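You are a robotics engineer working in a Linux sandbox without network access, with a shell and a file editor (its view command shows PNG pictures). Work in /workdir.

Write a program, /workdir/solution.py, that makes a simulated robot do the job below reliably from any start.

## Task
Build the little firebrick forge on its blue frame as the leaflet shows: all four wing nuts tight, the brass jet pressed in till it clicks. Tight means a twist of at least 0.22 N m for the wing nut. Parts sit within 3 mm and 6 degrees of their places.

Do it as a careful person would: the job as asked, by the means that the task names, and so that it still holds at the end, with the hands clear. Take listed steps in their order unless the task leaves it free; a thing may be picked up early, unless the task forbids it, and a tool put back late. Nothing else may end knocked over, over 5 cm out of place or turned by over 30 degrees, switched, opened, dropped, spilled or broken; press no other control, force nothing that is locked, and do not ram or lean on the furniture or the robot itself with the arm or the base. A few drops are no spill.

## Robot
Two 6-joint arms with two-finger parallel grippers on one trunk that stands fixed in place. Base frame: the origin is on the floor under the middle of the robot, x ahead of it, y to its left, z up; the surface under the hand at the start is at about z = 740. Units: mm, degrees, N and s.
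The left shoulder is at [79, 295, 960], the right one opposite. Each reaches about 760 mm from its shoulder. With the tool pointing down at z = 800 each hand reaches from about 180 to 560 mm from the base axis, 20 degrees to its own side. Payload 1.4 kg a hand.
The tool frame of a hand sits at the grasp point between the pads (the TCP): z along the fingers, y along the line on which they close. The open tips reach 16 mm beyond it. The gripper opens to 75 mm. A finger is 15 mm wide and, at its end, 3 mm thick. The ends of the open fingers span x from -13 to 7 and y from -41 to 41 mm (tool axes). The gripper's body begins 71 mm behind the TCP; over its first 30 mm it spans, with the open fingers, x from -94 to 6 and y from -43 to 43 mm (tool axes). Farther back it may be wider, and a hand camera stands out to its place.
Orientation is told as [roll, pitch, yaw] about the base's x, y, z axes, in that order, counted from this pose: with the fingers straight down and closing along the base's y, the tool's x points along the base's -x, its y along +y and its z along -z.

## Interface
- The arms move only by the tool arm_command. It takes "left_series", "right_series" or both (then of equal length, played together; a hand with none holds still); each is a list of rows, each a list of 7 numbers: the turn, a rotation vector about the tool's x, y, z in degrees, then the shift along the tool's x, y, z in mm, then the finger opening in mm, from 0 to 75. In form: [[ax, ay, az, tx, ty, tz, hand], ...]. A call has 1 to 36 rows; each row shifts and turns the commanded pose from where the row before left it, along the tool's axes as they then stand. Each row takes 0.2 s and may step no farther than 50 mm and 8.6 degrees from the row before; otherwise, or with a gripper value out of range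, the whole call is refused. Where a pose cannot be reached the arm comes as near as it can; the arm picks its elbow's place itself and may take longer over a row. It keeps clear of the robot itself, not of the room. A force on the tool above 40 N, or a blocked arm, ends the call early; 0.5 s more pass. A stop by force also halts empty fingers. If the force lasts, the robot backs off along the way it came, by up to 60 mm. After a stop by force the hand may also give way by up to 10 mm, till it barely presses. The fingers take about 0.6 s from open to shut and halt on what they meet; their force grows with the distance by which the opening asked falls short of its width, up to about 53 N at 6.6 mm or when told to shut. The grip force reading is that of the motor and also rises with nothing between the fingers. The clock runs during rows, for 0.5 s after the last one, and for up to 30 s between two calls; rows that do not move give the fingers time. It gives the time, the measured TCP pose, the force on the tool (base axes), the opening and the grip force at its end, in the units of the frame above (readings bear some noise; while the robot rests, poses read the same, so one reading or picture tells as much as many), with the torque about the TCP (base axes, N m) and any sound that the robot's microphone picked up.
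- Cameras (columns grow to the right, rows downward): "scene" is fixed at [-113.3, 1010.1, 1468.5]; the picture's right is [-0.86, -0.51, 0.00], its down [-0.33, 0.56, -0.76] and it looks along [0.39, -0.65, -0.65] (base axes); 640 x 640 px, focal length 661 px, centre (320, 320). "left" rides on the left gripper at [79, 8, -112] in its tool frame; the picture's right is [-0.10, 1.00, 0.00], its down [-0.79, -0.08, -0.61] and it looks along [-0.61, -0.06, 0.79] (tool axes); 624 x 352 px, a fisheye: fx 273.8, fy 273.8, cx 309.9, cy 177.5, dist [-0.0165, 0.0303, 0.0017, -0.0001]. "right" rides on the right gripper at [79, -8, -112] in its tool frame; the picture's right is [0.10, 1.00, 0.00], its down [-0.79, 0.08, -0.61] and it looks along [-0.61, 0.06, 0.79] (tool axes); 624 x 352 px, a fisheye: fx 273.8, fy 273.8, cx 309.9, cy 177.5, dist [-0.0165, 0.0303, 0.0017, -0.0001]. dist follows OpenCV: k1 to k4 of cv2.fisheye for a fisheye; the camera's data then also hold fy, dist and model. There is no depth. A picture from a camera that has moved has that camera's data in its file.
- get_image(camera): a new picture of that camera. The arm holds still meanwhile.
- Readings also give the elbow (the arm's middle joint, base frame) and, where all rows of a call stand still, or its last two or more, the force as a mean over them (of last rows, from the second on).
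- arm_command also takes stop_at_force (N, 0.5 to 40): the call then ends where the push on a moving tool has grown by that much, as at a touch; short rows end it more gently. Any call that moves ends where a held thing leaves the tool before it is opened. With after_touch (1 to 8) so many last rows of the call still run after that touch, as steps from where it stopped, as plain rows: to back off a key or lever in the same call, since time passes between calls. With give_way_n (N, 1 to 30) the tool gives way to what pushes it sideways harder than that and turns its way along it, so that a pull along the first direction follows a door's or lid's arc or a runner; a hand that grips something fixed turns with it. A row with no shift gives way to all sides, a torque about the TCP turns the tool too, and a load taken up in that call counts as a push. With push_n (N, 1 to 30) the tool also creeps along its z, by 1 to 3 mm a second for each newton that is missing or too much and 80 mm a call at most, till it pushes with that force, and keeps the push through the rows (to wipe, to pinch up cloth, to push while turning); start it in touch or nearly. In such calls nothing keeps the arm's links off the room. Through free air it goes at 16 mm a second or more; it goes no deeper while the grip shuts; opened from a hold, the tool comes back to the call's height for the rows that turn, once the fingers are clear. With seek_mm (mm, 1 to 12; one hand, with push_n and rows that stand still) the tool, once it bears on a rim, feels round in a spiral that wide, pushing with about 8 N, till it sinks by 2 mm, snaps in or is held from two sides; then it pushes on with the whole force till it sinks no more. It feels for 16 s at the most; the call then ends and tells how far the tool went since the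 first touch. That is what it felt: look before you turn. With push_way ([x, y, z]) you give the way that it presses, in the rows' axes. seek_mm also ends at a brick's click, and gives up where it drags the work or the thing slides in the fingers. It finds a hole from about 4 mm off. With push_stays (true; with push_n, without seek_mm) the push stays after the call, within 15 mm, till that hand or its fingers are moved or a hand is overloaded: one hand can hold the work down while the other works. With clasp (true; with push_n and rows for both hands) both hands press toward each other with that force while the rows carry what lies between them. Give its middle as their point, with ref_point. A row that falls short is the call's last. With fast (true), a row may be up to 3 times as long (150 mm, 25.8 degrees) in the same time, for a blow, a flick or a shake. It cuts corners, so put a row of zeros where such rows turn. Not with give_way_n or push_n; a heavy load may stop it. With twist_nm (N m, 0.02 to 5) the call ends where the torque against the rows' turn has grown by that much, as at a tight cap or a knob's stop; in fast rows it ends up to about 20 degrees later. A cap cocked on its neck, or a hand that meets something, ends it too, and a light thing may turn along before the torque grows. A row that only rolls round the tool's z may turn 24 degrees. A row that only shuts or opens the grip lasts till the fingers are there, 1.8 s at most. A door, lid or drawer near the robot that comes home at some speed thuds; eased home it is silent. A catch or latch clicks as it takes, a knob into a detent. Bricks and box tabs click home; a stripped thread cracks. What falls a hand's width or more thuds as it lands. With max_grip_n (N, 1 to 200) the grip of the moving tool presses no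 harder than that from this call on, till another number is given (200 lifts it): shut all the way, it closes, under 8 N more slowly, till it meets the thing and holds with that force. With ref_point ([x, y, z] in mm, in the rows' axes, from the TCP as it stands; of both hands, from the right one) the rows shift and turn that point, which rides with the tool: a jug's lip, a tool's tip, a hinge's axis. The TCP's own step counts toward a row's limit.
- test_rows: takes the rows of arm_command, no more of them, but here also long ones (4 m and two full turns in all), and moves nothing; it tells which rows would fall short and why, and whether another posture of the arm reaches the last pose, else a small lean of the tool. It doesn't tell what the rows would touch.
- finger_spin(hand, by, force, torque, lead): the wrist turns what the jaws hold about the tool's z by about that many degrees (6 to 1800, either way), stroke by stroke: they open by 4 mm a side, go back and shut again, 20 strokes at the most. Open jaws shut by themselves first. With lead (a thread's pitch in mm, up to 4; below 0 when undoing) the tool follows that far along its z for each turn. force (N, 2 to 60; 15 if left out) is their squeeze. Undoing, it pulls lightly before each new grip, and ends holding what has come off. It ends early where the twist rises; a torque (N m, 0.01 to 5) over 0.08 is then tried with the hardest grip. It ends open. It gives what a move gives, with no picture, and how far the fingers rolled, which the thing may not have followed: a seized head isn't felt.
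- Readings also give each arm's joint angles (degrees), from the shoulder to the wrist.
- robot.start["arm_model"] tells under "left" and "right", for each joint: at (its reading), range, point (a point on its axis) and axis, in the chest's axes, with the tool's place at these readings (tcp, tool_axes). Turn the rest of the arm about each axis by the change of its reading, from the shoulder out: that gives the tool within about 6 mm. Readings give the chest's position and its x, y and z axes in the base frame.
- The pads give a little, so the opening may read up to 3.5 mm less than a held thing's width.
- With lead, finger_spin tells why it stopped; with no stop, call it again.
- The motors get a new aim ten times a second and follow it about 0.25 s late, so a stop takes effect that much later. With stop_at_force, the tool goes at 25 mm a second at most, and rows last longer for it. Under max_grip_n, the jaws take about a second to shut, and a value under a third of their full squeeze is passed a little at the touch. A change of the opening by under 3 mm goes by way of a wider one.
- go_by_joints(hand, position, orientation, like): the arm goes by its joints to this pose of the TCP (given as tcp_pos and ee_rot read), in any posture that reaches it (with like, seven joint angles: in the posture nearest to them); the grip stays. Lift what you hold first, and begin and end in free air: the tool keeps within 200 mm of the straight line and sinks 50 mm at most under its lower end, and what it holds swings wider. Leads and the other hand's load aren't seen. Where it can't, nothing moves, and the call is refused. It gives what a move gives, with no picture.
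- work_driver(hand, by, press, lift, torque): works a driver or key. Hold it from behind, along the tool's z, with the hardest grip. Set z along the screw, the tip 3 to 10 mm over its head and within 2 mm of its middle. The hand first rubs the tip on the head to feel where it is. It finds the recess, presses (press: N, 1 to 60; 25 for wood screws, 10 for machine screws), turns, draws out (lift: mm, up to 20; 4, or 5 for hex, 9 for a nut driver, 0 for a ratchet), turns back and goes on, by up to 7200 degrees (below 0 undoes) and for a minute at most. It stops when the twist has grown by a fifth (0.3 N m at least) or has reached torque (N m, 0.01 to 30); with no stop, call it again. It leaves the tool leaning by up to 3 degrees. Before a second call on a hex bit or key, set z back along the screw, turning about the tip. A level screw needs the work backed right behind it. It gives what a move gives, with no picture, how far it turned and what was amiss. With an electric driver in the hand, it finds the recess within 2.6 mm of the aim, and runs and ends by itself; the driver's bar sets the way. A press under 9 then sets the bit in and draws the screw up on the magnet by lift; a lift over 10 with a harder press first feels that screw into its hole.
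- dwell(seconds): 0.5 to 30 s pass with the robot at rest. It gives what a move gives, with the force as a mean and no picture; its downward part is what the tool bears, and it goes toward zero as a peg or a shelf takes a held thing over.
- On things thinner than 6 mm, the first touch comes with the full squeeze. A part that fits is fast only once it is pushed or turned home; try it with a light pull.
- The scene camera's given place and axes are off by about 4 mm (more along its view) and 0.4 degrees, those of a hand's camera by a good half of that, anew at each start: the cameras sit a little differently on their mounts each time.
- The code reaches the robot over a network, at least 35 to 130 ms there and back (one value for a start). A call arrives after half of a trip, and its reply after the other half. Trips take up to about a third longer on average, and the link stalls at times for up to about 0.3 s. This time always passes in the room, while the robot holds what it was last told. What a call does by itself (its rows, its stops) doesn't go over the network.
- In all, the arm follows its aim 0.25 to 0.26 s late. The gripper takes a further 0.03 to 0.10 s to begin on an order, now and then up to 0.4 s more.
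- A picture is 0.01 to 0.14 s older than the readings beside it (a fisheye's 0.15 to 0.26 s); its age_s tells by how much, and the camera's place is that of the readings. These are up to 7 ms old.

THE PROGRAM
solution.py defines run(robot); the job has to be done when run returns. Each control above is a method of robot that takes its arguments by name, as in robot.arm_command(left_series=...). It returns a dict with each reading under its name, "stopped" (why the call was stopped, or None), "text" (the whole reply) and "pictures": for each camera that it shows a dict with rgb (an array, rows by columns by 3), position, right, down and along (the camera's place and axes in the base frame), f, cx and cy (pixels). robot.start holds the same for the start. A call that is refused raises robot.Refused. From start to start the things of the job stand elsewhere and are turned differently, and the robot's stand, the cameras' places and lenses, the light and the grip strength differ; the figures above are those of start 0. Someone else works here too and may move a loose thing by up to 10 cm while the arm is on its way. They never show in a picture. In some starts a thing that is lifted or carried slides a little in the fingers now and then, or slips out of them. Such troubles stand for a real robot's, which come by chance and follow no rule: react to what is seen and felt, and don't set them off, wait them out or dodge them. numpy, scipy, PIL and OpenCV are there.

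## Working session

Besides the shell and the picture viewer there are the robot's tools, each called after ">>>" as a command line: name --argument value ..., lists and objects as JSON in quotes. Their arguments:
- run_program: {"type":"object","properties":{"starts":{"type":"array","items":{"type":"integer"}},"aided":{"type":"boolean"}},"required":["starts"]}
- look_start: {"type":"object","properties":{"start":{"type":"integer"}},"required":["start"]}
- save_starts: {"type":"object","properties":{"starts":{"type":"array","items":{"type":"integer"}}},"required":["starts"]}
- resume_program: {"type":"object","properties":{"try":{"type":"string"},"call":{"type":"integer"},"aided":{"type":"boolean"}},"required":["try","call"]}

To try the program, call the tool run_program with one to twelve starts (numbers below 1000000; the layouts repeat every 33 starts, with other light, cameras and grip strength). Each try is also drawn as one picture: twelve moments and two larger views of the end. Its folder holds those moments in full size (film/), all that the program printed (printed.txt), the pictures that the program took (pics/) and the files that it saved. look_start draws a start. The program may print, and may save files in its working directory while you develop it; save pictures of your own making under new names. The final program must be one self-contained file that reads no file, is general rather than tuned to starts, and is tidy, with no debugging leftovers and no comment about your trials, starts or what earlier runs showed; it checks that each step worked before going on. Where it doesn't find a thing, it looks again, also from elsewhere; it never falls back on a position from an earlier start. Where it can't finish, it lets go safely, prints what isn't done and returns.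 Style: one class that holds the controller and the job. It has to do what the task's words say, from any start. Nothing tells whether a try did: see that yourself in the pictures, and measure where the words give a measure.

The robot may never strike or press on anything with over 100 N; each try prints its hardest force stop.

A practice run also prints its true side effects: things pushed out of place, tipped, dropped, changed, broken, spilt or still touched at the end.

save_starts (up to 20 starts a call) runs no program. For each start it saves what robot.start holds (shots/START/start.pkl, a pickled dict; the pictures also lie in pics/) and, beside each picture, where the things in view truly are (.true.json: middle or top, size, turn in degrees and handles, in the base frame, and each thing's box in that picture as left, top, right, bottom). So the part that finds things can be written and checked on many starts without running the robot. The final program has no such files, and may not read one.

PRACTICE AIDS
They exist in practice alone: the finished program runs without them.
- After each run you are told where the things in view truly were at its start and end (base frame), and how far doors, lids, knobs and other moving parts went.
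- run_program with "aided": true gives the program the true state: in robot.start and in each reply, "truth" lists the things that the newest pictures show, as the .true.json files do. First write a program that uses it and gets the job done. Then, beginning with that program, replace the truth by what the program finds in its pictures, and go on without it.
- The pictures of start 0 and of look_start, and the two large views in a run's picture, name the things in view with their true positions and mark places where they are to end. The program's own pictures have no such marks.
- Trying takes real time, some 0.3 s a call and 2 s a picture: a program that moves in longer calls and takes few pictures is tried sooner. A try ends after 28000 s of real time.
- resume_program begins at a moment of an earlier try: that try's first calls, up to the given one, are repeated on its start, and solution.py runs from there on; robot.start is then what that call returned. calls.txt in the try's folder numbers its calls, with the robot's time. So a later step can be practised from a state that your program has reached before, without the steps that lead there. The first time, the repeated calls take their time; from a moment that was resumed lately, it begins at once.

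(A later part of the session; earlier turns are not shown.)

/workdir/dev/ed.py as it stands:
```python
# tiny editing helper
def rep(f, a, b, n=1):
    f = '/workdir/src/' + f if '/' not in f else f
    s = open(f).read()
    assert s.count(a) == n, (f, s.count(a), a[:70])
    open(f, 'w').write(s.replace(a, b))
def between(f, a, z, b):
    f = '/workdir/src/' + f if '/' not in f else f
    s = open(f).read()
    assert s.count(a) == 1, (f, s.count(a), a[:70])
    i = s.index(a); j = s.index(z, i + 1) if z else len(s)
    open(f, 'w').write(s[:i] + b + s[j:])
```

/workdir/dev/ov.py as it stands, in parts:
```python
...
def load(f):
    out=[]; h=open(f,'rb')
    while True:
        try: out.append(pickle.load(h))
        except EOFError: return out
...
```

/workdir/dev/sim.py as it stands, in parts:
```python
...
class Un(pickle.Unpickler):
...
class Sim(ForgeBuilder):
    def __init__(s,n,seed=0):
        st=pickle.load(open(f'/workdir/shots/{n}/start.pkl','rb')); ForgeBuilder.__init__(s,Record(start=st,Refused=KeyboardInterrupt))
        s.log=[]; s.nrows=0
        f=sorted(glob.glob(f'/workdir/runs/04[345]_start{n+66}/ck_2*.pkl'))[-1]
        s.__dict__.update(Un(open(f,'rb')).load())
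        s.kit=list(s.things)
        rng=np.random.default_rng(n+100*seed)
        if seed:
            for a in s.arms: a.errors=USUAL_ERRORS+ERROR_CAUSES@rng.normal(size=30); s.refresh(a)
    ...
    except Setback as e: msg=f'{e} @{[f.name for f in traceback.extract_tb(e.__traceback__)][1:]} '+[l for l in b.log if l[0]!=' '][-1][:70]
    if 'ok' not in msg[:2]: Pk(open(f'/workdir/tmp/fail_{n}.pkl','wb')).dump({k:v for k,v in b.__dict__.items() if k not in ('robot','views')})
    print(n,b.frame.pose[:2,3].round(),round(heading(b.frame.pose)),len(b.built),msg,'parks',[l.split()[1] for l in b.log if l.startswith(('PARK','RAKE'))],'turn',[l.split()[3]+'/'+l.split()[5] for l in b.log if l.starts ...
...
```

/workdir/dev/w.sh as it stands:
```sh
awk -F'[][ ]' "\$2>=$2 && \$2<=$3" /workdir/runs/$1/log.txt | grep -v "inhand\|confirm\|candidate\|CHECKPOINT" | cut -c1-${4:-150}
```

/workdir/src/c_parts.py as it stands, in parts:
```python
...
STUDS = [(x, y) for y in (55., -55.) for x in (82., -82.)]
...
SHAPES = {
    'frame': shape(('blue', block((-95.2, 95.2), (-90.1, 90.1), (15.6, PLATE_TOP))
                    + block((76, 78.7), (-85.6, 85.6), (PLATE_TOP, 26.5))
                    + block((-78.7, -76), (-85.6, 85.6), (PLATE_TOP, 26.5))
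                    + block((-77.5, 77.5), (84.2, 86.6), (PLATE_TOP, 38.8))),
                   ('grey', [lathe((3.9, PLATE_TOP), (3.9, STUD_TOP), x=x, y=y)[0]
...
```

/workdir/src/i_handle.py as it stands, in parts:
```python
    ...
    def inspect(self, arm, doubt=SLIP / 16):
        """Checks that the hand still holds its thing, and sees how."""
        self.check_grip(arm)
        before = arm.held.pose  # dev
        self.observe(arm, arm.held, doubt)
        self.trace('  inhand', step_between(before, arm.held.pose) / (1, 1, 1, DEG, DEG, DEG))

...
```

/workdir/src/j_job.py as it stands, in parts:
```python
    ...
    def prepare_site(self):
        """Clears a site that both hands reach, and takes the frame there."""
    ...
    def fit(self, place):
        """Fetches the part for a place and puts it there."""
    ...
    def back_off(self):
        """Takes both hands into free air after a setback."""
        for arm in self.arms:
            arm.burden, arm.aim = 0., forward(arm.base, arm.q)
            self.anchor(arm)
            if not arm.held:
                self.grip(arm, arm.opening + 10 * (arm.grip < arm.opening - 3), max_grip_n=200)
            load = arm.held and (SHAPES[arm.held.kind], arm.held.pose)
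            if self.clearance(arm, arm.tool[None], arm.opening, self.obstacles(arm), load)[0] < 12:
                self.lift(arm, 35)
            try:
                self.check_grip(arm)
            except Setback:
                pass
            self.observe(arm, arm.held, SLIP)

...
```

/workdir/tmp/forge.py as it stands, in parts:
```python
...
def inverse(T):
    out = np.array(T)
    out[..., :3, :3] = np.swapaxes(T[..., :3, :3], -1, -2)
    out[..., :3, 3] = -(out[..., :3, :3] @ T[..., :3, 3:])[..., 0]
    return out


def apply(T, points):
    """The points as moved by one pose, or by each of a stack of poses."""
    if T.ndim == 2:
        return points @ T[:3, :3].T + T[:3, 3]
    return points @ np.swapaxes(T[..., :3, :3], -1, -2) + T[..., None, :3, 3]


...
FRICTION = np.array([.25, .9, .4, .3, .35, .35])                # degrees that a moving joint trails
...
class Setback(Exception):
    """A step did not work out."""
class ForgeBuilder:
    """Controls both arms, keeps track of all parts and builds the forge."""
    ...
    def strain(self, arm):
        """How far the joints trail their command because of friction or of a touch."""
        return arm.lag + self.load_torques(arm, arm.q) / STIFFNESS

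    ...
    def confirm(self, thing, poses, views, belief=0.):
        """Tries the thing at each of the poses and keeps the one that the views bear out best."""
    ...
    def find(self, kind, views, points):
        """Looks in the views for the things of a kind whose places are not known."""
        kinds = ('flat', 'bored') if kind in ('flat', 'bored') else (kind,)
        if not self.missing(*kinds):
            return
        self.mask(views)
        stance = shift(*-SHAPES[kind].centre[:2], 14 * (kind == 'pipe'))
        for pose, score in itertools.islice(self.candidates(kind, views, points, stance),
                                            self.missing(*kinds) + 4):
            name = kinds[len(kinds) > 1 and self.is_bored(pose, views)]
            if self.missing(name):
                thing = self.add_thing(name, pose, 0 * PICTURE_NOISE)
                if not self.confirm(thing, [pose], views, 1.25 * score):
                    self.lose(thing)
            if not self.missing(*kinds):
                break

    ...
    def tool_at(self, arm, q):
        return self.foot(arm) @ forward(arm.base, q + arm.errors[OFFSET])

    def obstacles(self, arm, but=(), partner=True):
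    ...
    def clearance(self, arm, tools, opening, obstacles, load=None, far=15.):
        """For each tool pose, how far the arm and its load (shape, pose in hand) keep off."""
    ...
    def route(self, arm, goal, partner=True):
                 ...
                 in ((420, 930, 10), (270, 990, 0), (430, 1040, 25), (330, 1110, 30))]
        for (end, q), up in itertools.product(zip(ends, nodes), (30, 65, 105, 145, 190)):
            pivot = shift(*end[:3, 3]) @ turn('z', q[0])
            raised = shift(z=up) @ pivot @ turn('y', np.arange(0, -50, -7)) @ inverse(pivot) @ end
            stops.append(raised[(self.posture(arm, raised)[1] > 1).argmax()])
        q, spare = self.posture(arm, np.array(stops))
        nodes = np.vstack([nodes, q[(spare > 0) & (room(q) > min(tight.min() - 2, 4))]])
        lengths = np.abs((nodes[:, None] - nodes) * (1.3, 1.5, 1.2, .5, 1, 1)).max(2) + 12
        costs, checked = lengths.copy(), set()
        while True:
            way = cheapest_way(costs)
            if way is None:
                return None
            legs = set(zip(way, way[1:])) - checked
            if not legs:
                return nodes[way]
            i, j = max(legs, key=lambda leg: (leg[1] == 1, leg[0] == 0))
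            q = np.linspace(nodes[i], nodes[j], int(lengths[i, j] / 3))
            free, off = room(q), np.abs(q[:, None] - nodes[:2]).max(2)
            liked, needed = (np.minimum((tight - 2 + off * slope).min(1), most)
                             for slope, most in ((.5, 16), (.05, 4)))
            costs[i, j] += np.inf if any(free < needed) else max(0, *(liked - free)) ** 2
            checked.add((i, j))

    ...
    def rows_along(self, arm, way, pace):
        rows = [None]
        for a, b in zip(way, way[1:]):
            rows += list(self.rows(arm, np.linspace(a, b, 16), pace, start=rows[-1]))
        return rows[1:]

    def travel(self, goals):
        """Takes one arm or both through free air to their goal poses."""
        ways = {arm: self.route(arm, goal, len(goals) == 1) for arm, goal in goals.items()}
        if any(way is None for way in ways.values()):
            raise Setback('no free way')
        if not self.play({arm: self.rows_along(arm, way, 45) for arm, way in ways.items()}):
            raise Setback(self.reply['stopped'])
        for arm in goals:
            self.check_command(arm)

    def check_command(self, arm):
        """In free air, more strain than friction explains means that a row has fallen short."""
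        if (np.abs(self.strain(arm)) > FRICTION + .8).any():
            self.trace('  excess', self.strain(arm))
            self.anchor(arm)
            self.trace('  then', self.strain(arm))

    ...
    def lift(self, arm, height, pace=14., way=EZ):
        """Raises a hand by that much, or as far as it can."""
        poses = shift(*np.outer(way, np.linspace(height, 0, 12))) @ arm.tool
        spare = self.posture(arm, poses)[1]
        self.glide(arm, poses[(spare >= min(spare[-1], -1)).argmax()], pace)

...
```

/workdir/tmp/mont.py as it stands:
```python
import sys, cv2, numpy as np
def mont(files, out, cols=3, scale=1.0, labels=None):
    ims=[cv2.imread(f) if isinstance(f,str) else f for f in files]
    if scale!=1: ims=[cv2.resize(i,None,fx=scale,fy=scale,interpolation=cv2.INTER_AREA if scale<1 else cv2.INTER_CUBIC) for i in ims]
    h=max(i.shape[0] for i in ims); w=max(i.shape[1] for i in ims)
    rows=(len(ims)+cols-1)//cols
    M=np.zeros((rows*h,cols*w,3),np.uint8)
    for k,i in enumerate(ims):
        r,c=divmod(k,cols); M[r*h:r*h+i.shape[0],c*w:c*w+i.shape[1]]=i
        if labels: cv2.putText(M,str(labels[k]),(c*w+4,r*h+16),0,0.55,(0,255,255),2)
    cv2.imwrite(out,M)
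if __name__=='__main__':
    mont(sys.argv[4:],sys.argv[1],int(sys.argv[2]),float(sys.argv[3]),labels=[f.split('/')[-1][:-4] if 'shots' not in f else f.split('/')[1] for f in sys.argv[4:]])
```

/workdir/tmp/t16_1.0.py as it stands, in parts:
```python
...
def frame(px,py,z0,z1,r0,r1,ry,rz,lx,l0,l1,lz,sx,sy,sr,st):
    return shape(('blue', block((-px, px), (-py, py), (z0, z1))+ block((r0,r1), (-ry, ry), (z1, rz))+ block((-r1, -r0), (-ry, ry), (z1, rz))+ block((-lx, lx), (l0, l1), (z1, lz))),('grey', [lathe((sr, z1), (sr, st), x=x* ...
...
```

```bash
cd /workdir; cat dev/harness.py dev/ov.py
```

```text
# ================= development harness
import pickle, time, traceback, sys
np.set_printoptions(precision=1, suppress=True, linewidth=200)
class Wrap:
    def __init__(s, robot, n=0):
        s.r, s.n, s.start, s.Refused, s.t = robot, n, robot.start, robot.Refused, 0
        s.log = open('log.txt', 'w'); s.truth = {}; s.limit = time.time() + 3600
    def __getattr__(s, name):
        def call(**kw):
            s.n += 1
            r = getattr(s.r, name)(**kw)
            s.t = r.get('time', s.t)
            if r.get('truth'):
                s.truth = r['truth']
                with open('truth.pkl', 'ab') as f: pickle.dump((s.n, s.t, s.truth), f)
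            if time.time() > s.limit: raise SystemError('wall clock')
            extra = {k: v for k, v in r.items() if not k.startswith(('left_', 'right_', 'left joints', 'right joints', 'chest', 'time', 'text', 'truth', 'pictures', 'taken', 'stopped', 'age'))}
            if extra: print(f'[{s.n} {s.t:.0f}]', name, extra, file=s.log, flush=True)
            return r
        return call
class Pk(pickle.Pickler):
    def persistent_id(s, o):
        if o is Record: return 'R'
        for k, f in enumerate(FORMS):
            if o is f: return k
class Un(pickle.Unpickler):
    def persistent_load(s, k): return Record if k == 'R' else FORMS[k]
FORMS = [PALM, CAMERA_ARM, *FINGERS.values(), *ARM_LINKS]
KIND = {'forge frame':'frame','flat firebrick':'flat','bored firebrick':'bored','long firebrick':'long','short firebrick':'short','clamp bar':'bar','burner nozzle':'nozzle','burner pipe':'pipe','air bell':'bell','wing nut':'nut','burner rest':'rest'}
class Dev(ForgeBuilder):
    def trace(s, *w):
        print(f'[{s.robot.n} {s.robot.t:.0f}]', *['%.2f' % x if isinstance(x, float) else x for x in w], file=s.robot.log, flush=True)
    def checkpoint(s, name):
        s.trace('CHECKPOINT', name, time.strftime('%H:%M:%S'), '%.0f' % time.process_time())
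        d = {k: v for k, v in s.__dict__.items() if k != 'robot'}
        if name != 'survey': d['views'] = []
        Pk(open(f'ck_{s.robot.n}.pkl', 'wb')).dump(d)
    def play(s, orders, **k):
        r = ForgeBuilder.play(s, orders, **k)
        with open('moves.pkl', 'ab') as f:
            for a in orders: pickle.dump((s.robot.n, a.hand, a.q, a.lag, s.load_torques(a, a.q), s.reply[a.hand + '_ft_force'], s.reply[a.hand + '_torque'], a.opening, a.held and a.held.kind, a.base, a.tool), f)
        return r
    def find_fallen(s, kind, views, spot, enough):
        Pk(open(f'ff_{s.robot.n}.pkl', 'wb')).dump(({k: v for k, v in s.__dict__.items() if k not in ('robot', 'views')}, kind, views, spot))
        return ForgeBuilder.find_fallen(s, kind, views, spot, enough)
    def look(s, arm):
        v = ForgeBuilder.look(s, arm); v.n = s.robot.n
        return v
    def sight_all(s, view, *a, **k):
        r = ForgeBuilder.sight_all(s, view, *a, **k)
        s.place_view(view)
        with open('seen.pkl', 'ab') as f:
            pickle.dump((view.n, view.arm.hand, view.camera, view.arm.tool, view.arm.opening, [(t.kind, s.where(t)) for t in s.things], view.arm.q, view.arm.lag, view.arm.errors), f)
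        return r
def begin(robot, resume=None):
    if resume:
        import glob
        n = resume[1]; b = Dev.__new__(Dev); b.__dict__ = Un(open(f'/workdir/runs/{resume[0]}/ck_{n}.pkl', 'rb')).load(); b.robot = Wrap(robot, n)
        return b
    return Dev(Wrap(robot))
# ov.py RUN SCALE COLS call... : overlays of what the filter believed -> tmp/m.png ; CROP=x0,y0,x1,y1 (in the turned picture)
import sys; sys.path.insert(0,'/workdir/dev')
from lib import *
import json
def load(f):
    out=[]; h=open(f,'rb')
    while True:
        try: out.append(pickle.load(h))
        except EOFError: return out
def picfiles(run):
    calls=[int(l.split()[0].rstrip(':.')) for l in open(f'/workdir/runs/{run}/calls.txt') if 'get_image' in l]
    files=[f for f in sorted(glob.glob(f'/workdir/runs/{run}/pics/*.png'),key=lambda f:int(os.path.basename(f).split('_')[0])) if not os.path.basename(f).startswith('000')]
    return dict(zip(calls[::-1],files[::-1]))
def show(run,n,scale=2,raw=False):
    S=load(f'/workdir/runs/{run}/seen.pkl'); s=min(S[::-1],key=lambda s:abs(s[0]-n))
    n,hand,cam,tool,op,things=s[:6]; f=picfiles(run)[n]
    pic=json.load(open(f[:-4]+'.json')); pic['rgb']=cv2.imread(f)[:,:,::-1]
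    b=ForgeBuilder.__new__(ForgeBuilder); b.things=[Record(kind=k,pose=T,parent=None) for k,T in things]
    v=Record(rgb=pic['rgb'],lens=make_lens(pic),camera=cam,robot=[(*x,1.) for x in b.hand_bodies(tool,op)])
    im=cv2.resize(v.rgb[::-1,::-1,::-1],None,fx=scale,fy=scale,interpolation=cv2.INTER_CUBIC) if raw else overlay(b,v,scale)
    if os.environ.get('CROP'):
        x0,y0,x1,y1=[int(int(x)*scale) for x in os.environ['CROP'].split(',')]; im=im[y0:y1,x0:x1]
    return im,n
if __name__=='__main__':
    R=[show(sys.argv[1],abs(int(n)),int(sys.argv[2]),int(n)<0) for n in sys.argv[4:]]
    mont([r[0] for r in R],'/workdir/tmp/m.png',int(sys.argv[3]),1,[r[1] for r in R])
```

```bash
cd /workdir; cat > tmp/t80.py <<'E'
import sys; sys.path.insert(0,'/workdir/dev')
from ov import *
np.set_printoptions(precision=1,suppress=True,linewidth=170)
for run,ns in (('049_start170',(38,43,47)),('049_start163',(20,25,26,27,28,29,30))):
    S=load(f'/workdir/runs/{run}/seen.pkl')
    for s in S:
        if s[0] in ns:
            n,hand,cam,tool,op,things=s[:6]
            F=dict(things)['frame']
            print(run,n,hand,op,tool[:3,3],'studs in tool',*apply(inverse(tool)@F,np.c_[STUDS,[164]*4]))
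    M=load(f'/workdir/runs/{run}/moves.pkl')
    for m in M:
        if ns[0]<m[0]<ns[-1]: print(m[0],m[1],m[2],m[3],m[7],m[10][:3,3])
E
python tmp/t80.py; sh dev/w.sh 049_start163 20 32 200; python dev/ov.py 049_start163 2 1 25
```

```text
049_start170 38 right 74.9 [285.6 142.5 819.8] studs in tool [-164.6  -99.   -48.8] [ -11.5 -149.9  -78.4] [-197.3 -203.5  -38.4] [ -44.3 -254.4  -68. ]
049_start170 43 left 52.8 [470.2  67.9 840.7] studs in tool [ 20.  198.5 -52.9] [ 30.1  35.5 -67.6] [-87.8 190.1 -33. ] [-77.7  27.  -47.7]
049_start170 47 left 52.0 [470.7  68.6 871.9] studs in tool [ 25.9 196.1 -21.2] [ 36.8  33.2 -37. ] [-81.9 187.   -1.5] [-71.   24.1 -17.2]
39 right [-11.6  -0.3 103.   76.4  -0.3   3.1] [-0.2 -0.9  1.3 -0.5  0.1 -0.3] 74.9 [ 283.9 -346.8  991.9]
41 left [-30.5  56.1  53.6  64.7  10.3  36.9] [-2.9  1.4  0.4 -3.5 -3.7 -0.9] 52.8 [467.6  68.5 839.9]
45 left [-30.3  56.   53.6  65.2  11.   37.1] [-0.2 -0.   0.1 -0.5 -0.7 -0.2] 52.0 [471.   68.6 840.7]
46 left [-30.1  55.9  46.5  72.6  11.1  37.1] [-0.1 -0.9 -0.3  0.3 -0.  -0.1] 52.0 [471.8  69.8 872.7]
049_start163 20 left 75.0 [382.3 349.7 992.8] studs in tool [ 248.4 -112.6   97.5] [  85.3 -130.1   99.2] [236.6  -3.6  88.9] [ 73.6 -21.   90.5]
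049_start163 25 left 52.9 [469.5  71.3 847.5] studs in tool [-23.8  25.  -48.9] [-51.  183.8 -18.5] [ 78.6  48.8 -81.4] [ 51.3 207.6 -51. ]
22 right [-10.8   0.6 103.1  76.8  -0.7  -1.8] [-0.4 -0.6  0.2  0.4 -0.4  0.4] 75.0 [ 283.6 -343.6  988.2]
23 left [-32.5  46.1  70.6  50.4  15.9  34.2] [-2.8  2.2  0.7 -6.1 -5.4  0.9] 52.9 [464.9  74.8 846.9]
26 left [-32.5  46.7  71.7  50.2  16.6  34.7] [-0.9  1.4  0.1 -0.8 -1.7  0.7] 52.1 [465.9  74.  837.6]
27 left [-32.6  47.   71.7  50.2  17.   35.1] [-0.9  1.6  0.8 -1.  -1.5  0.7] 52.3 [465.5  74.4 835. ]
28 left [-32.8  47.1  71.8  50.   17.7  35.1] [-0.8  1.9  1.1 -0.9 -1.8  0.9] 52.3 [465.9  75.  834.6]
29 left [-32.9  47.1  71.9  49.9  18.3  35.5] [-0.9  1.9  1.1 -0.9 -1.7  0.7] 52.3 [466.4  75.2 834.5]
[21 21]   see frame 233 0.83 0.89
[21 21]   see frame 315 0.84 0.80
[21 21]   see frame 306 0.80 0.87
[21 21]   see
[21 21]   see frame 287 0.82 0.83
[21 21]   see
[21 21]   see frame 285 0.78 0.92
[21 21]   see frame 171 0.83 0.77
[21 21]   see frame 178 0.79 0.83
[21 21]   see frame 254 0.79 0.85
[21 21]   see frame 320 0.77 0.86
[21 21]   see frame 149 0.81 0.85
[21 21]   see frame 299 0.80 0.82
[21 21]   see
[21 21] SITE [400.  60.] -90.00 ['long', 'nut']
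[21 21] PARK long [508. 580.] 23.72 0.01 -> 0.00
[21 21] PICK long left [461.8  24.4 792.6] tilt 19 [11.5 -0.  36.8] [-35.3  51.6  74.3  38.8  10.4  35.1]
[23 58]   excess [-2.8  2.2  0.7 -6.1 -5.4  0.9]
[24 59]   then [-2.8  2.2  0.7 -6.1 -5.5  0.8]
[25 59]   see ~ frame 287 0.62 0.78 ~ ~ ~ long 265 0.86 0.79
[32 66]   settle 6 [ -7.6 -56.6 -11.7] -4.59
```

View /workdir/tmp/m.png

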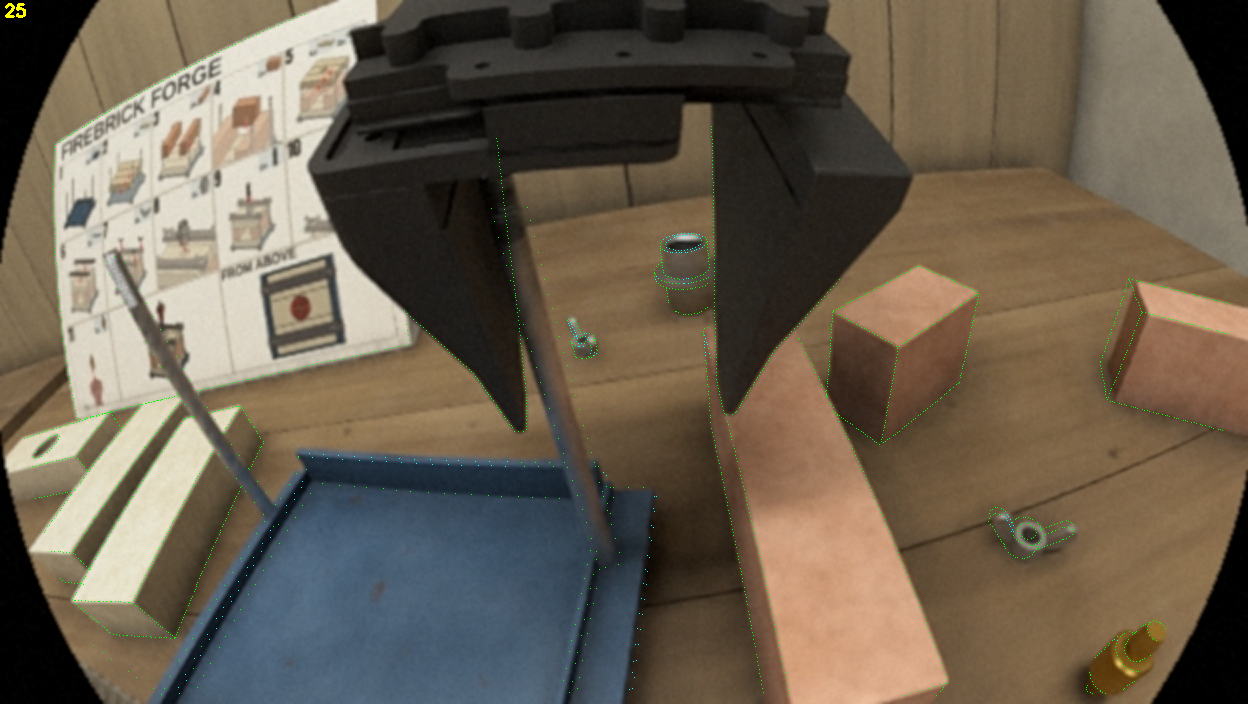

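```bash
cd /workdir; head -12 dev/lib.py; sed -n 21,25p runs/049_start163/calls.txt; grep -n "def gaps" -A22 src/*.py
```

```text
import pickle,sys,glob,os,time
os.environ['OPENBLAS_NUM_THREADS']='1'
sys.path.insert(0,'/workdir/tmp')
from mont import mont
_src=''.join(open(f).read() for f in sorted(glob.glob('/workdir/src/*.py')))
if not os.path.exists('/workdir/tmp/forge.py') or open('/workdir/tmp/forge.py').read()!=_src: open('/workdir/tmp/forge.py','w').write(_src)
from forge import *
np.set_printoptions(precision=2,suppress=True,linewidth=220)
KIND={'forge frame':'frame','flat firebrick':'flat','bored firebrick':'bored','long firebrick':'long','short firebrick':'short','clamp bar':'bar','burner nozzle':'nozzle','burner pipe':'pipe','air bell':'bell','wing nut':'nut','burner rest':'rest'}
def truepose(t):
    k=KIND[t['name']]; return shift(*t['centre'][:2],t['foot_top_z'][0])@turn('z',t['yaw']+90*(k=='long'))
def overlay(b,view,scale=2,things=None,crop=None):
21 21.7 s get_image
22 54.3 s arm_command
23 58.4 s arm_command
24 59.2 s go_by_joints
25 59.3 s get_image
src/b_shapes.py:156:def gaps(form, poses, other, pose, far):
src/b_shapes.py-157-    """Distance between a shape at each of the poses and another shape, told up to far."""
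src/b_shapes.py-158-    between = inverse(pose) @ poses
src/b_shapes.py-159-    out = np.full(len(poses), far)
src/b_shapes.py-160-    near = np.flatnonzero(distance(other.solids, apply(between, form.centre[None]))[:, 0]
src/b_shapes.py-161-                          < form.radius + far)
src/b_shapes.py-162-    if len(near):
src/b_shapes.py-163-        out[near] = np.minimum(
src/b_shapes.py-164-            distance(other.solids, apply(between[near], form.hull)).min(1),
src/b_shapes.py-165-            distance(form.solids, apply(inverse(between[near]), other.hull)).min(1))
src/b_shapes.py-166-    return np.minimum(out, far)
```

```bash
cd /workdir; sed -i "s#glob.glob('/workdir/src/\*.py')#glob.glob('/workdir/'+os.environ.get('SRC','src')+'/*.py')#" dev/lib.py
cat > tmp/t71.py <<'E'
import sys; sys.path.insert(0,'/workdir/dev')
from sim import *
np.set_printoptions(precision=1,suppress=True,linewidth=170)
b=Sim(31); b.__dict__.update(Un(open('/workdir/runs/049_start163/ck_21.pkl','rb')).load())
for t in b.things: t.freedom=np.ones(6)
r=b.route
def route(arm,goal,partner=True):
    w=r(arm,goal,partner); print(arm.hand); 
    for q in w: print(q,b.tool_at(arm,q)[:3,3])
    if arm.hand=='left':
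        rows=np.array(b.rows_along(arm,w,45)); T=b.tool_at(arm,rows)
        print(len(rows)); print(np.c_[T[:,:3,3],b.clearance(arm,T,arm.opening,b.obstacles(arm),None,60.)][-12:])
        print(apply(b.frame.pose,np.c_[STUDS,[164]*4])); sys.exit()
    return w
b.route=route
b.prepare_site()
E
SRC=src_bak_049 python tmp/t71.py
```

```text
right
[  6.6  10.3  92.1  74.2   0.3 -76.7] [ 375.5 -219.7  993.2]
[-11.1   0.2 103.6  77.3  -1.1  -1.4] [ 280.1 -346.8  990. ]
left
[15.9 11.7 90.5 74.5 -0.4 71.9] [382.5 349.7 992.6]
[-35.2  45.7  52.7  66.3  10.3  34.9] [461.8  24.4 931.6]
[-35.3  48.7  71.4  44.5  10.4  35.1] [461.8  24.4 826.6]
19
[[468.6 181.9 968.5  60. ]
 [473.  149.8 962.3  52.1]
 [474.5 116.4 955.6  35.7]
 [473.   82.  948.4  29.7]
 [468.9  50.3 941.5  23.4]
 [465.   30.8 937.1  34.9]
 [463.3  23.7 935.5  40.8]
 [464.5  22.8 926.8  37.8]
 [466.8  21.3 902.8  34.5]
 [467.1  21.  863.3  21.4]
 [465.1  22.4 839.2  12.6]
 [464.1  23.2 830.5  11.9]]
[[476.5  90.8 904. ]
 [510.5 251.2 904. ]
 [368.9 113.6 904. ]
 [402.9 274.  904.1]]
```

```bash
cd /workdir; grep -n "^FRICTION\|^STIFF\|^JOINT_" src/*.py; cat > tmp/t81.py <<'E'
import glob,re,numpy as np
F=None
import sys; sys.path.insert(0,'/workdir/dev')
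from lib import *
for f in sorted(glob.glob('/workdir/runs/04[789]_*/log.txt')):
    L=open(f).read().split('\n')
    for i,l in enumerate(L):
        if '  then' in l:
            v=np.array(l.split('then')[1].strip(' []').split(),float)
            if (np.abs(v)-FRICTION).max()>1.1: print(f[14:27],l,'|',L[i+1][:60])
E
python tmp/t81.py
```

```text
src/a_geom.py:116:JOINT_LOW = np.array([-100., -60., 8., -81., -81., -116.])
src/a_geom.py:117:JOINT_HIGH = np.array([100., 118., 175., 82., 81., 116.])
src/a_geom.py:118:STIFFNESS = np.array([80., 80., 80., 40., 10., 10.]) * DEG      # N m per degree
src/a_geom.py:119:FRICTION = np.array([.25, .9, .4, .3, .35, .35])                # degrees that a moving joint trails
047_start102/ [257 374]   then [ 0.1  0.3  0.1 -2.3  0.1 -0. ] | [258 374]   see frame 221 0.80 0.91 long 129 0.78 0.59
047_start110/ [266 353]   then [ 0.   0.3  0.3 -2.8 -0.2 -0.3] | [267 353]   see frame 237 0.87 0.82 ~ flat! 90 0.33 1.00 lon
047_start110/ [402 539]   then [ 0.   0.4  0.3 -1.9 -0.2 -0.2] | [403 539]   see frame 147 0.85 0.85 bored 204 0.84 0.96
048_start132/ [47 87]   then [-0.2  0.   0.2 -1.9  0.4  0.5] | [48 87]   see frame 306 0.81 0.89 long 164 0.78 0.91
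048_start132/ [477 683]   then [ 0.   0.4 -0.1 -1.6 -0.8  0.4] | [478 683]   see bell 193 0.80 0.96
048_start132/ [585 843]   then [-0.3 -0.8  0.1 -1.8  0.1 -0.2] | [586 843]   see bell 301 0.82 0.97
048_start133/ [153 221]   then [-0.1  0.5  0.6 -1.7 -0.4 -0.3] | [154 221]   see short 143 0.80 0.55
048_start134/ [286 447]   then [ 0.1  0.6 -0.5 -3.1 -0.   0.3] | [287 447]   see frame 145 0.75 0.55 long 169 0.87 0.85
048_start135/ [243 384]   then [ 0.3  0.7 -0.7 -1.8 -0.9  0.4] | [244 384]   see long 183 0.90 0.94
048_start135/ [729 1151]   then [-0.1 -0.  -0.1  0.9 -1.5  0. ] | [730 1151]   see ~ bell 230 0.85 0.89
048_start136/ [160 264]   then [ 0.2  1.1 -2.   1.  -0.2 -0.5] | [161 264]   see short 172 0.86 0.93
048_start136/ [317 457]   then [ 0.1  1.8 -2.3  1.1 -0.1  0.2] | [318 457]   see frame 326 0.84 0.83
049_start139/ [239 334]   then [-0.   0.3  0.2 -2.1  0.1  0.1] | [240 334]   see frame 185 0.78 0.59 ~ nut! 86 0.50 0.56 long
049_start142/ [98 168]   then [ 0.   0.7  0.4 -1.9 -0.3 -0.3] | [99 168]   see bar 191 0.91 0.98
049_start142/ [249 390]   then [ 0.2  1.3 -1.7  1.3 -0.2  0.4] | [250 390]   see ~ flat 243 0.86 0.99
049_start142/ [421 610]   then [-0.1  0.4  0.3 -2.2  0.5  0.4] | [422 610]   see frame 159 0.82 0.62 long 127 0.83 0.65
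049_start148/ [344 489]   then [-0.1 -0.9  0.4 -1.6  0.2  0.2] | [345 489]   see frame 138 0.77 0.73 ~ flat! 133 0.16 1.00 lo
049_start151/ [401 523]   then [-0.6  0.7  1.6  0.8 -0.7  0. ] | [402 523]   see
049_start158/ [1208 2153]   then [ 0.3  0.5 -0.8 -2.  -0.5 -0.3] | [1209 2153]   see frame 89 0.52 0.95 ~ flat! 56 0.37 0.85 ~ 
049_start158/ [1233 2184]   then [-0.2  0.6  0.3 -1.8  0.1  0.4] | [1234 2184]   see frame 116 0.68 0.56 bored 270 0.68 0.85 no
049_start158/ [1523 2575]   then [ 0.1  0.5 -0.5 -1.9  0.3  0.2] | [1524 2575]   see frame 124 0.63 0.95 bored 216 0.68 0.92 no
049_start163/ [24 59]   then [-2.8  2.2  0.7 -6.1 -5.5  0.8] | [25 59]   see ~ frame 287 0.62 0.78 ~ ~ ~ long 265 0.86 0.79
049_start165/ [55 94]   then [-0.   0.2  0.2 -2.   0.1  0.2] | [56 94]   see frame 303 0.84 0.87 long 165 0.85 0.90
049_start165/ [1099 1964]   then [ 0.1  0.3  0.3 -1.6  0.1  0.4] | [1100 1964]   see frame 51 0.71 0.76 ~ bored 222 0.81 0.99 n
049_start170/ [42 100]   then [-2.9  1.4  0.4 -3.5 -3.7 -0.9] | [43 100]   see frame 315 0.58 0.73 ~ ~ long! 255 0.16 0.31
```

```bash
cd /workdir; cat > tmp/e3.py <<'E'
import sys; sys.path.insert(0,'/workdir/dev')
from ed import *
rep('f_find',"""                if not self.confirm(thing, [pose], views, 1.25 * score):
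""","""                if self.confirm(thing, [pose], views, 1.25 * score) < (.68 if kind == 'jet' else .5):
""")
rep('g_move',"""        load = arm.held and (SHAPES[arm.held.kind], arm.held.pose)

        def room(q):
            return self.clearance(arm, self.tool_at(arm, q), arm.opening, obstacles, load, 20.)
""","""        load = arm.held and (SHAPES[arm.held.kind], arm.held.pose)
        opening = arm.opening if load else arm.grip

        def room(q):
            return self.clearance(arm, self.tool_at(arm, q), opening, obstacles, load, 20.)
""")
rep('g_move',"""            q = np.linspace(nodes[i], nodes[j], int(lengths[i, j] / 3))
            free, off""","""            q = np.linspace(nodes[i], nodes[j], 3 * int(lengths[i, j] / 3))
            q = np.vstack([q[:1], q[np.repeat(room(q[1::3]) < 20, 3)]])
            free, off""")
rep('g_move',"""        for arm in goals:
            self.check_command(arm)
""","""        for arm in goals:
            self.check_command(arm)
            if any(np.abs(self.strain(arm))[[0, 4]] > (1.3, 2.6)):
                raise Setback('the arm is held up on its way')
""")
rep('g_move',"min(spare[-1], -1)).argmax()","min(spare[-1], 1)).argmax()")
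E
python tmp/e3.py; grep -n "arm.opening =\|arm.grip, arm.opening\|\.grip = " src/*.py
```

```text
src/e_filter.py:59:            arm.grip = min(robot.start[arm.hand + '_opening'], 75)
src/e_filter.py:82:            arm.q, arm.opening = q, reply[arm.hand + '_opening']
src/g_move.py:227:        arm.grip = float(np.clip(opening, 0, 75))
src/g_move.py:284:            arm.grip = arm.opening = 75
src/i_handle.py:27:        arm.grip = arm.opening = min(opening, 75)
src/i_handle.py:212:        arm.grip = arm.opening = 0
src/j_job.py:38:            arm.grip = arm.opening = 36
src/j_job.py:46:            arm.grip = 0
src/j_job.py:211:        start, arm.grip, arm.opening = shift(*-(length + 7) * inward) @ tool, 0, 0
src/j_job.py:343:        arm.grip = arm.opening = hold.widthTraceback (most recent call last):
  File "/workdir/tmp/e3.py", line 3, in <module>
    rep('f_find',"""                if not self.confirm(thing, [pose], views, 1.25 * score):
    ~~~^^^^^^^^^^^^^^^^^^^^^^^^^^^^^^^^^^^^^^^^^^^^^^^^^^^^^^^^^^^^^^^^^^^^^^^^^^^^^^^^^^^^^
    ""","""                if self.confirm(thing, [pose], views, 1.25 * score) < (.68 if kind == 'jet' else .5):
    ^^^^^^^^^^^^^^^^^^^^^^^^^^^^^^^^^^^^^^^^^^^^^^^^^^^^^^^^^^^^^^^^^^^^^^^^^^^^^^^^^^^^^^^^^^^^^^^^^^^^^^^^^^^^
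    """)
    ^^^^
  File "/workdir/dev/ed.py", line 4, in rep
    s = open(f).read()
        ~~~~^^^
FileNotFoundError: [Errno 2] No such file or directory: '/workdir/src/f_find'
```

```bash
cd /workdir; sed -i "s/rep('f_find'/rep('f_find.py'/; s/rep('g_move'/rep('g_move.py'/" tmp/e3.py; python tmp/e3.py
sed -i 's/arm\.grip = arm\.opening = /arm.grip = /' src/*.py
sed -i 's/start, arm.grip, arm.opening = shift(\*-(length + 7) \* inward) @ tool, 0, 0/start, arm.grip = shift(*-(length + 7) * inward) @ tool, 0/' src/j_job.py
sed -i "s/        s.kit=list(s.things)/        s.kit=list(s.things)\n        for t in s.things: t.freedom=np.ones(6)/" dev/sim.py
cat dev/sims.sh; time sh dev/sims.sh 'range(33)' 2>&1 | cut -c1-230
```

```text
cd /workdir; (timeout 560 python dev/sim.py "list($1)[::2]" $2 > tmp/o1.txt 2>&1 & timeout 560 python dev/sim.py "list($1)[1::2]" $2 > tmp/o2.txt 2>&1; wait); cat tmp/o1.txt tmp/o2.txt | sort -n | tr -d "'" | cut -c1-230
0 [429.  38.] -90 19 ok parks [long, jet, nut, long, short, nut, jet] turn [19/30, 23/22, 19/30, 23/22, 25/14, 25/14, 25/14, 25/14] push [28, 46, 19, 28, 1, 10, 10, 10, 10] 44s
1 [428. -13.] -90 19 ok parks [flat, bar, flat, short] turn [21/22, 21/22, 21/22, 21/22, 25/14, 25/14, 25/14, 25/14] push [28, 28, 1, 46, 19, 10, 10, 10, 10] 42s
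2 [438.  38.] -90 19 ok parks [long, long, nut, nut] turn [19/30, 21/22, 19/30, 21/22, 25/14, 25/14, 25/14, 25/14] push [28, 46, 1, 28, 1, 10, 10, 10, 10] 43s
3 [419.  58.] -90 19 ok parks [long, bar, long] turn [19/22, 25/14, 19/22, 25/14, 25/14, 25/14, 25/14, 25/14] push [28, 28, 10, 10, 1, 10, 10, 10, 10] 45s
4 [413.   7.] 0 19 ok parks [long, nut, bar, bar] turn [19/30, 25/14, 19/30, 25/14, 19/30, 25/14, 19/30, 25/14] push [28, 19, 19, 1, 1, 10, 10, 37, 10] 36s
5 [406.  27.] 90 19 ok parks [long, short, bell, bar, bar, bar, nut, jet] turn [25/14, 25/14, 25/14, 25/14, 25/14, 21/22, 25/14, 21/22] push [28, 1, 19, 1, 28, 10, 10, 10, 10] 50s
6 [408.  -3.] -90 19 ok parks [bar, bar] turn [23/22, 25/14, 23/22, 25/14, 25/14, 25/14, 25/14, 25/14] push [28, 28, 1, 37, 19, 10, 10, 10, 10] 43s
7 [438.  28.] -90 19 ok parks [bar, long, nut, nut] turn [17/22, 21/22, 17/22, 21/22, 25/14, 25/14, 25/14, 25/14] push [28, 46, 1, 37, 1, 10, 10, 10, 10] 53s
8 [408.  28.] -90 19 ok parks [nut, bar, bar, short, long] turn [21/22, 25/14, 21/22, 25/14, 25/14, 25/14, 25/14, 25/14] push [28, 37, 10, 46, 19, 10, 10, 10, 10] 58s
9 [427.  -3.] -91 19 ok parks [long, bar, nut] turn [23/22, 21/22, 23/22, 21/22, 25/14, 25/14, 25/14, 25/14] push [28, 28, 1, 46, 19, 10, 10, 10, 10] 53s
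10 [409.  58.] -90 19 ok parks [nozzle, nut, nut, bar, bar, long, long] turn [19/30, 25/14, 19/30, 25/14, 25/14, 25/14, 25/14, 25/14] push [28, 28, 10, 10, 1, 10, 10, 10, 10] 62s
11 [389.   6.] -180 19 ok parks [flat, nut, bar, bar, long, bored] turn [25/14, 21/22, 25/14, 21/22, 25/14, 21/22, 25/14, 21/22] push [28, 1, 1, 19, 19, 10, 10, 10, 28] 58s
12 [428.   8.] -90 19 ok parks [long, bar, long, nut] turn [21/22, 21/30, 21/22, 21/30, 25/14, 25/14, 25/14, 25/14] push [28, 28, 1, 46, 19, 10, 10, 10, 10] 51s
13 [417.  27.] -90 19 ok parks [bar, bar, long] turn [21/22, 25/14, 21/22, 25/14, 25/14, 25/14, 25/14, 25/14] push [28, 28, 1, 46, 19, 10, 10, 10, 10] 57s
14 [425.  19.] -90 19 ok parks [long, long, nut, short, nut] turn [21/22, 21/22, 21/22, 21/22, 25/14, 25/14, 25/14, 25/14] push [28, 46, 10, 28, 1, 10, 10, 10, 10] 44s
15 [417.  27.] -90 19 ok parks [long, nut, nut, bar, bar, nut] turn [21/22, 23/14, 21/22, 23/14, 25/14, 25/14, 25/14, 25/14] push [28, 28, 1, 46, 19, 10, 10, 10, 10] 42s
16 [383.  37.] -180 19 ok parks [long, short, nozzle, nut, bar, bar, long, nut] turn [25/14, 19/22, 25/14, 19/22, 25/14, 23/14, 25/14, 23/14] push [28, 1, 1, 19, 19, 10, 10, 10, 37] 47s
17 [393.  17.] -180 19 ok parks [long, jet, bar, bar, nut] turn [25/14, 19/22, 25/14, 19/22, 25/14, 21/22, 25/14, 21/22] push [28, 1, 1, 19, 19, 10, 10, 10, 28] 49s
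18 [428. -13.] -90 19 ok parks [flat, nut, bar, long] turn [21/22, 21/22, 21/22, 21/22, 25/14, 25/14, 25/14, 25/14] push [28, 28, 1, 46, 19, 10, 10, 10, 10] 44s
19 [422.  38.] 90 19 ok parks [nut, bar, bar, bar, bar, bar] turn [25/14, 25/14, 25/14, 25/14, 23/22, 19/22, 23/22, 19/22] push [37, 19, 46, 1, 37, 10, 10, 10, 10] 52s
20 [383. -23.] 172 19 ok parks [bar, bar] turn [25/14, 25/14, 25/14, 25/14, 25/14, 19/30, 25/14, 19/30] push [28, 1, 1, 19, 19, 19, 28, 10, 19] 48s
21 [429.  58.] -90 19 ok parks [nut, bar, bar, long, short] turn [17/30, 25/14, 17/30, 25/14, 25/14, 25/14, 25/14, 25/14] push [28, 37, 10, 28, 1, 10, 10, 10, 10] 52s
real	9m20.018s
user	18m26.904s
sys	0m2.051s
```

```bash
cd /workdir; time sh dev/sims.sh 'range(22,33)' 2>&1 | cut -c1-230
```

```text
22 [384.  37.] 0 19 ok parks [long, bar, bar, nut, short, nut, nut] turn [23/14, 25/14, 23/14, 25/14, 19/22, 25/14, 19/22, 25/14] push [28, 19, 28, 1, 1, 10, 10, 19, 10] 50s
23 [408. -13.] 90 13 no free way @[build, fit, fetch, pick, reach, travel] PICK nut right [ 366.63 -172.22  760.19] tilt 30 [ 2.02 -0.    5.6 ] [ parks [bar, bar] turn [25/14, 25/14, 25/14, 25/14] push [28, 19, 37, 1, 10, 10, 10] 
24 [438.   7.] -90 19 ok parks [bar, bar, short] turn [19/30, 19/30, 19/30, 19/30, 25/14, 25/14, 25/14, 25/14] push [28, 46, 1, 37, 1, 19, 10, 10, 10] 50s
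25 [408.  38.] -90 19 ok parks [nut, bar, bar, nut, long, long] turn [21/22, 25/14, 21/22, 25/14, 25/14, 25/14, 25/14, 25/14] push [28, 37, 10, 46, 19, 10, 10, 10, 10] 61s
26 [416.  19.] -90 19 ok parks [long, nozzle, nut, flat, nut, short] turn [21/22, 23/14, 21/22, 23/14, 25/14, 25/14, 25/14, 25/14] push [28, 28, 1, 46, 19, 10, 10, 10, 10] 65s
27 [418.  17.] -90 19 ok parks [long, long, nut, bar] turn [21/22, 23/22, 21/22, 23/22, 25/14, 25/14, 25/14, 25/14] push [28, 28, 1, 46, 19, 10, 10, 10, 10] 56s
28 [404. -11.] -90 10 no free way @[build, fit, bring, reach, travel] BRING [348.81 -10.42 881.  ] [48.12 37.68 73.41 68.32 -0.09 43.62] parks [flat, nut, bar, bar] turn [] push [28, 19, 1, 37, 19, 10, 10] 50s
29 [407. -13.] -91 19 ok parks [bar, bar, short] turn [25/14, 23/22, 25/14, 23/22, 25/14, 25/14, 25/14, 25/14] push [28, 10, 1, 37, 19, 10, 10, 10, 10] 61s
30 [389.  68.] -90 19 ok parks [nut, nut, bar] turn [19/22, 25/14, 19/22, 25/14, 25/14, 25/14, 25/14, 25/14] push [28, 19, 19, 1, 1, 10, 10, 10, 10] 66s
31 [406.  58.] -90 19 ok parks [long, short, nut, nut, nut, bar, bar, bar, bored] turn [19/22, 25/14, 19/22, 25/14, 25/14, 25/14, 25/14, 25/14] push [28, 37, 10, 10, 1, 10, 10, 10, 10] 67s
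32 [419.  38.] -90 19 ok parks [nut, bar, bar, long, flat] turn [19/22, 25/14, 19/22, 25/14, 25/14, 25/14, 25/14, 25/14] push [28, 37, 1, 28, 1, 10, 10, 10, 10] 44s
real	5m24.719s
user	9m55.494s
sys	0m1.633s
```

```bash
cd /workdir; cat > tmp/t82.py <<'E'
import sys; sys.path.insert(0,'/workdir/dev')
from sim import *
np.set_printoptions(precision=1,suppress=True,linewidth=200)
import inspect,textwrap,forge
src=textwrap.dedent(inspect.getsource(ForgeBuilder.route)).replace("checked.add((i, j))","checked.add((i, j)); print(i,j,costs[i,j],(free-needed).min(),q[(free-needed).argmin()])").replace("    costs, checked =","    print(tight); print(np.c_[nodes,self.tool_at(arm,nodes)[:,:3,3],room(nodes)])\n    costs, checked =")
exec(src,forge.__dict__); Sim.route=forge.route
n=int(sys.argv[1])
b=Sim(n); b.__dict__.update(Un(open(f'/workdir/tmp/fail_{n}.pkl','rb')).load())
p=next(p for p in b.places if not p.done)
try: b.fit(p)
except Setback as e: print(e)
E
python tmp/t82.py 23 | head -48;  python tmp/t82.py 28 | head -48
```

```text
[20.   4.2]
[[  36.    11.6   99.    51.1    5.6   15.3  351.7  -97.6  947.2   20. ]
 [  16.3   19.   131.    13.5   28.9   63.5  366.6 -172.2  792.2    4.2]
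 [  38.6   31.    76.    59.     1.3   12.1  399.6  -52.9  930.    20. ]
 [  39.5    6.1   96.3   73.5    1.8   11.3  278.3 -141.2  990.    20. ]
 [  38.6   20.3   68.3   62.5    0.5   12.1  407.7  -47.  1040.    20. ]
 [  39.5   -2.2   79.2   69.    -0.2   11.3  326.9 -105.9 1110.    20. ]
 [  22.4   25.8   85.    55.4    0.5   56.8  463.1 -182.2  930.    20. ]
 [  24.9    1.3  101.7   73.2    1.6   54.3  319.2 -224.3  990.    20. ]
 [  22.8   14.7   78.2   58.5   -1.3   56.8  472.7 -179.4 1040.    20. ]
 [  25.5   -7.2   86.7   67.    -3.2   54.6  376.8 -207.5 1110.    20. ]
 [  36.    11.2   92.6   57.8    5.6   15.4  351.7  -97.6  977.2   20. ]
 [  35.9   11.8   83.9   66.     5.7   15.5  351.7  -97.6 1012.2   20. ]
 [  35.8   14.    71.8   75.8    5.7   15.6  351.7  -97.6 1052.2   20. ]
 [  35.7    2.9   77.9   66.9    5.7   15.5  351.7  -97.6 1092.2   20. ]
 [  35.5    0.7   71.5   68.5    5.7   15.5  351.7  -97.6 1137.2   20. ]
 [  16.2   14.1  128.6   20.8   28.9   63.6  366.6 -172.2  822.2    7.3]
 [  16.2    9.5  124.8   29.3   28.9   63.6  366.6 -172.2  857.2   20. ]
 [  16.1    5.6  119.2   38.8   28.9   63.7  366.6 -172.2  897.2   20. ]
 [  16.     3.2  112.4   48.1   29.    63.8  366.6 -172.2  937.2   20. ]
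 [  15.9    2.2  103.1   58.4   29.    63.9  366.6 -172.2  982.2   20. ]]
0 1 inf -10.754953515287601 [ 18.6  18.1 127.2  18.   26.1  57.8]
15 1 inf -0.3948087290528015 [ 16.2  15.9 129.5  18.2  28.9  63.5]
10 1 inf -9.766651831332927 [ 18.3  18.2 127.1  18.   26.5  58.6]
16 1 inf -0.7756185370767434 [ 16.2  16.1 129.1  18.3  28.9  63.5]
3 1 inf -9.673845911490218 [ 18.5  17.7 127.7  19.3  26.3  58.5]
17 1 inf -0.9571334250380299 [ 16.2  16.2 128.6  18.7  28.9  63.6]
18 1 inf -0.6957114510756806 [ 16.2  17.  128.7  17.8  28.9  63.5]
7 1 inf -3.1279871697746833 [ 17.3  17.  127.7  20.3  25.8  62.5]
11 1 inf -8.780370852965083 [ 17.8  18.4 127.4  17.5  27.1  59.8]
19 1 inf -2.5097471295240554 [ 16.2  16.7 127.2  19.6  28.9  63.6]
5 1 inf -7.987167318322449 [ 17.6  17.8 128.1  16.6  27.3  60.6]
13 1 inf -7.6699985976768374 [ 17.9  17.7 126.7  17.8  27.   59.6]
9 1 inf -4.718713340372926 [ 17.2  16.5 126.7  18.7  25.8  62.6]
2 1 inf -15.729969914246126 [31.4 27.1 93.9 44.2 10.2 28.8]
6 1 inf -7.459335415027894 [ 17.1  19.9 124.7  19.3  25.   62.6]
12 1 inf -8.620966918731522 [ 17.7  18.6 126.6  18.2  27.2  59.9]
14 1 inf -7.154474848647031 [ 17.5  17.8 127.3  16.9  27.4  60.5]
8 1 inf -6.53568156282161 [ 16.9  18.6 126.   17.8  26.   62.9]
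4 1 inf -10.655245696402513 [ 18.1  19.1 125.9  17.5  26.6  59.3]
no free way
[-8.4 18. ]
[[  23.3   12.4  141.3   25.2   -0.4  -21.7  239.7 -208.1  789.1   -8.4]
 [  48.1   37.1   65.    77.3   -0.1   43.7  348.8  -25.9  941.7   18. ]
 [  21.6   34.    72.2   63.4   -0.1  -18.2  445.7 -133.7  930.    20. ]
 [  20.9    8.8   94.1   76.8   -0.4  -17.4  307.9 -193.1  990.    20. ]
 [  21.3   23.2   65.3   66.2    0.4  -18.2  454.9 -129.8 1040.    20. ]
 [  20.5    0.    78.    71.6    1.   -17.6  363.  -169.4 1110.    20. ]
 [  52.5   32.3   74.9   62.2   -0.8   41.1  340.7   12.4  930.    14.6]
 [  54.     7.2   95.5   76.6   -0.    39.5  240.5  -99.2  990.    20. ]
 [  52.6   21.3   68.4   64.8   -2.    41.1  347.4   19.8 1040.    20. ]
 [  54.3   -1.7   80.4   70.7   -3.3   39.7  280.6  -54.5 1110.    20. ]
 [  23.1   -3.2  128.8   53.3   -0.4  -21.5  239.7 -208.1  894.1   14.3]
 [  23.1   -5.9  121.7   63.1   -0.4  -21.4  239.7 -208.1  934.1   20. ]
 [  23.    -7.   112.4   73.5   -0.4  -21.4  239.7 -208.1  979.1   20. ]
 [  48.    29.7   69.4   73.3   -0.1   43.7  348.8  -25.9  971.7   20. ]
 [  47.9   23.1   71.4   71.    -0.1   43.6  348.8  -25.9 1006.7   20. ]
 [  47.9   17.7   70.7   70.1   -0.1   43.6  348.8  -25.9 1046.7   20. ]
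 [  47.8   13.2   68.8   69.3   -0.    43.6  348.8  -25.9 1086.7   20. ]
 [  47.7   10.5   64.    70.     0.    43.6  348.8  -25.9 1131.7   20. ]]
0 1 inf -9.695912043767397 [ 33.1  22.2 111.1  45.8  -0.3   4.2]
6 1 112.93725463805873 13.416560784268658 [50.5 34.5 70.4 69.  -0.5 42.2]
11 1 80.0882609297687 24.577250606820304 [48.1 37.1 65.  77.3 -0.1 43.7]
0 11 inf -4.784912697113157 [ 23.3  11.  139.7  28.2  -0.4 -21.7]
13 1 23.23000039087925 24.577250606820304 [48.1 37.1 65.  77.3 -0.1 43.7]
0 13 inf -7.409486212385586 [ 36.8  21.9 101.9  51.5  -0.2  14.1]
10 1 106.12751398885473 13.125401309394 [ 33.3  13.2 102.8  63.1  -0.3   5. ]
12 1 78.26030190878495 24.577250606820304 [48.1 37.1 65.  77.3 -0.1 43.7]
0 12 inf -4.751323152452567 [ 23.3  11.6 140.   27.4  -0.4 -21.7]
14 1 33.08165053907903 24.577250606820304 [48.1 37.1 65.  77.3 -0.1 43.7]
0 14 inf -6.897481925466964 [ 33.2  16.7 113.2  43.6  -0.3   4.6]
7 1 56.91383754673568 24.577250606820304 [48.1 37.1 65.  77.3 -0.1 43.7]
0 7 inf -6.937174070943337 [ 39.3   9.7 117.4  52.   -0.2  10.2]
0 6 inf -9.206087698467918 [ 34.4  20.  115.9  39.3  -0.5   2.3]
8 1 35.81279248412356 26.749227428828707 [52.6 21.3 68.4 64.8 -2.  41.1]
0 8 inf -6.627951972788665 [ 33.5  15.5 116.   38.9  -1.    0.1]
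0 10 inf -5.890028755738072 [ 23.3  11.  140.1  27.8  -0.4 -21.7]
15 1 41.218105871783905 26.86314415671891 [47.9 17.7 70.7 70.1 -0.1 43.6]
0 15 inf -5.958061068442369 [ 32.4  14.4 115.3  41.7  -0.3   2.4]
3 1 73.07775757683658 24.577250606820304 [48.1 37.1 65.  77.3 -0.1 43.7]
0 3 inf -2.7542938281115745 [ 23.2  12.3 139.8  26.8  -0.4 -21.5]
16 1 47.845957358579106 26.77162458892675 [47.8 13.2 68.8 69.3 -0.  43.6]
0 16 inf -1.2911542199590915 [ 23.8  12.5 139.8  26.1  -0.4 -20.3]
9 1 70.19769162830387 27.324395739993644 [54.3 -1.7 80.4 70.7 -3.3 39.7]
0 9 inf -2.179508946639608 [ 24.1  12.1 139.8  26.3  -0.4 -20.2]
17 1 52.03548344007058 26.527864391836854 [47.7 10.5 64.  70.   0.  43.6]
0 17 inf -1.33647380437883 [ 23.8  12.4 139.7  26.1  -0.4 -20.4]
5 1 73.24285771973767 27.231579214711118 [ 20.5   0.   78.   71.6   1.  -17.6]
0 5 inf -0.7546917831742288 [ 23.3  12.1 139.8  26.3  -0.3 -21.6]
```

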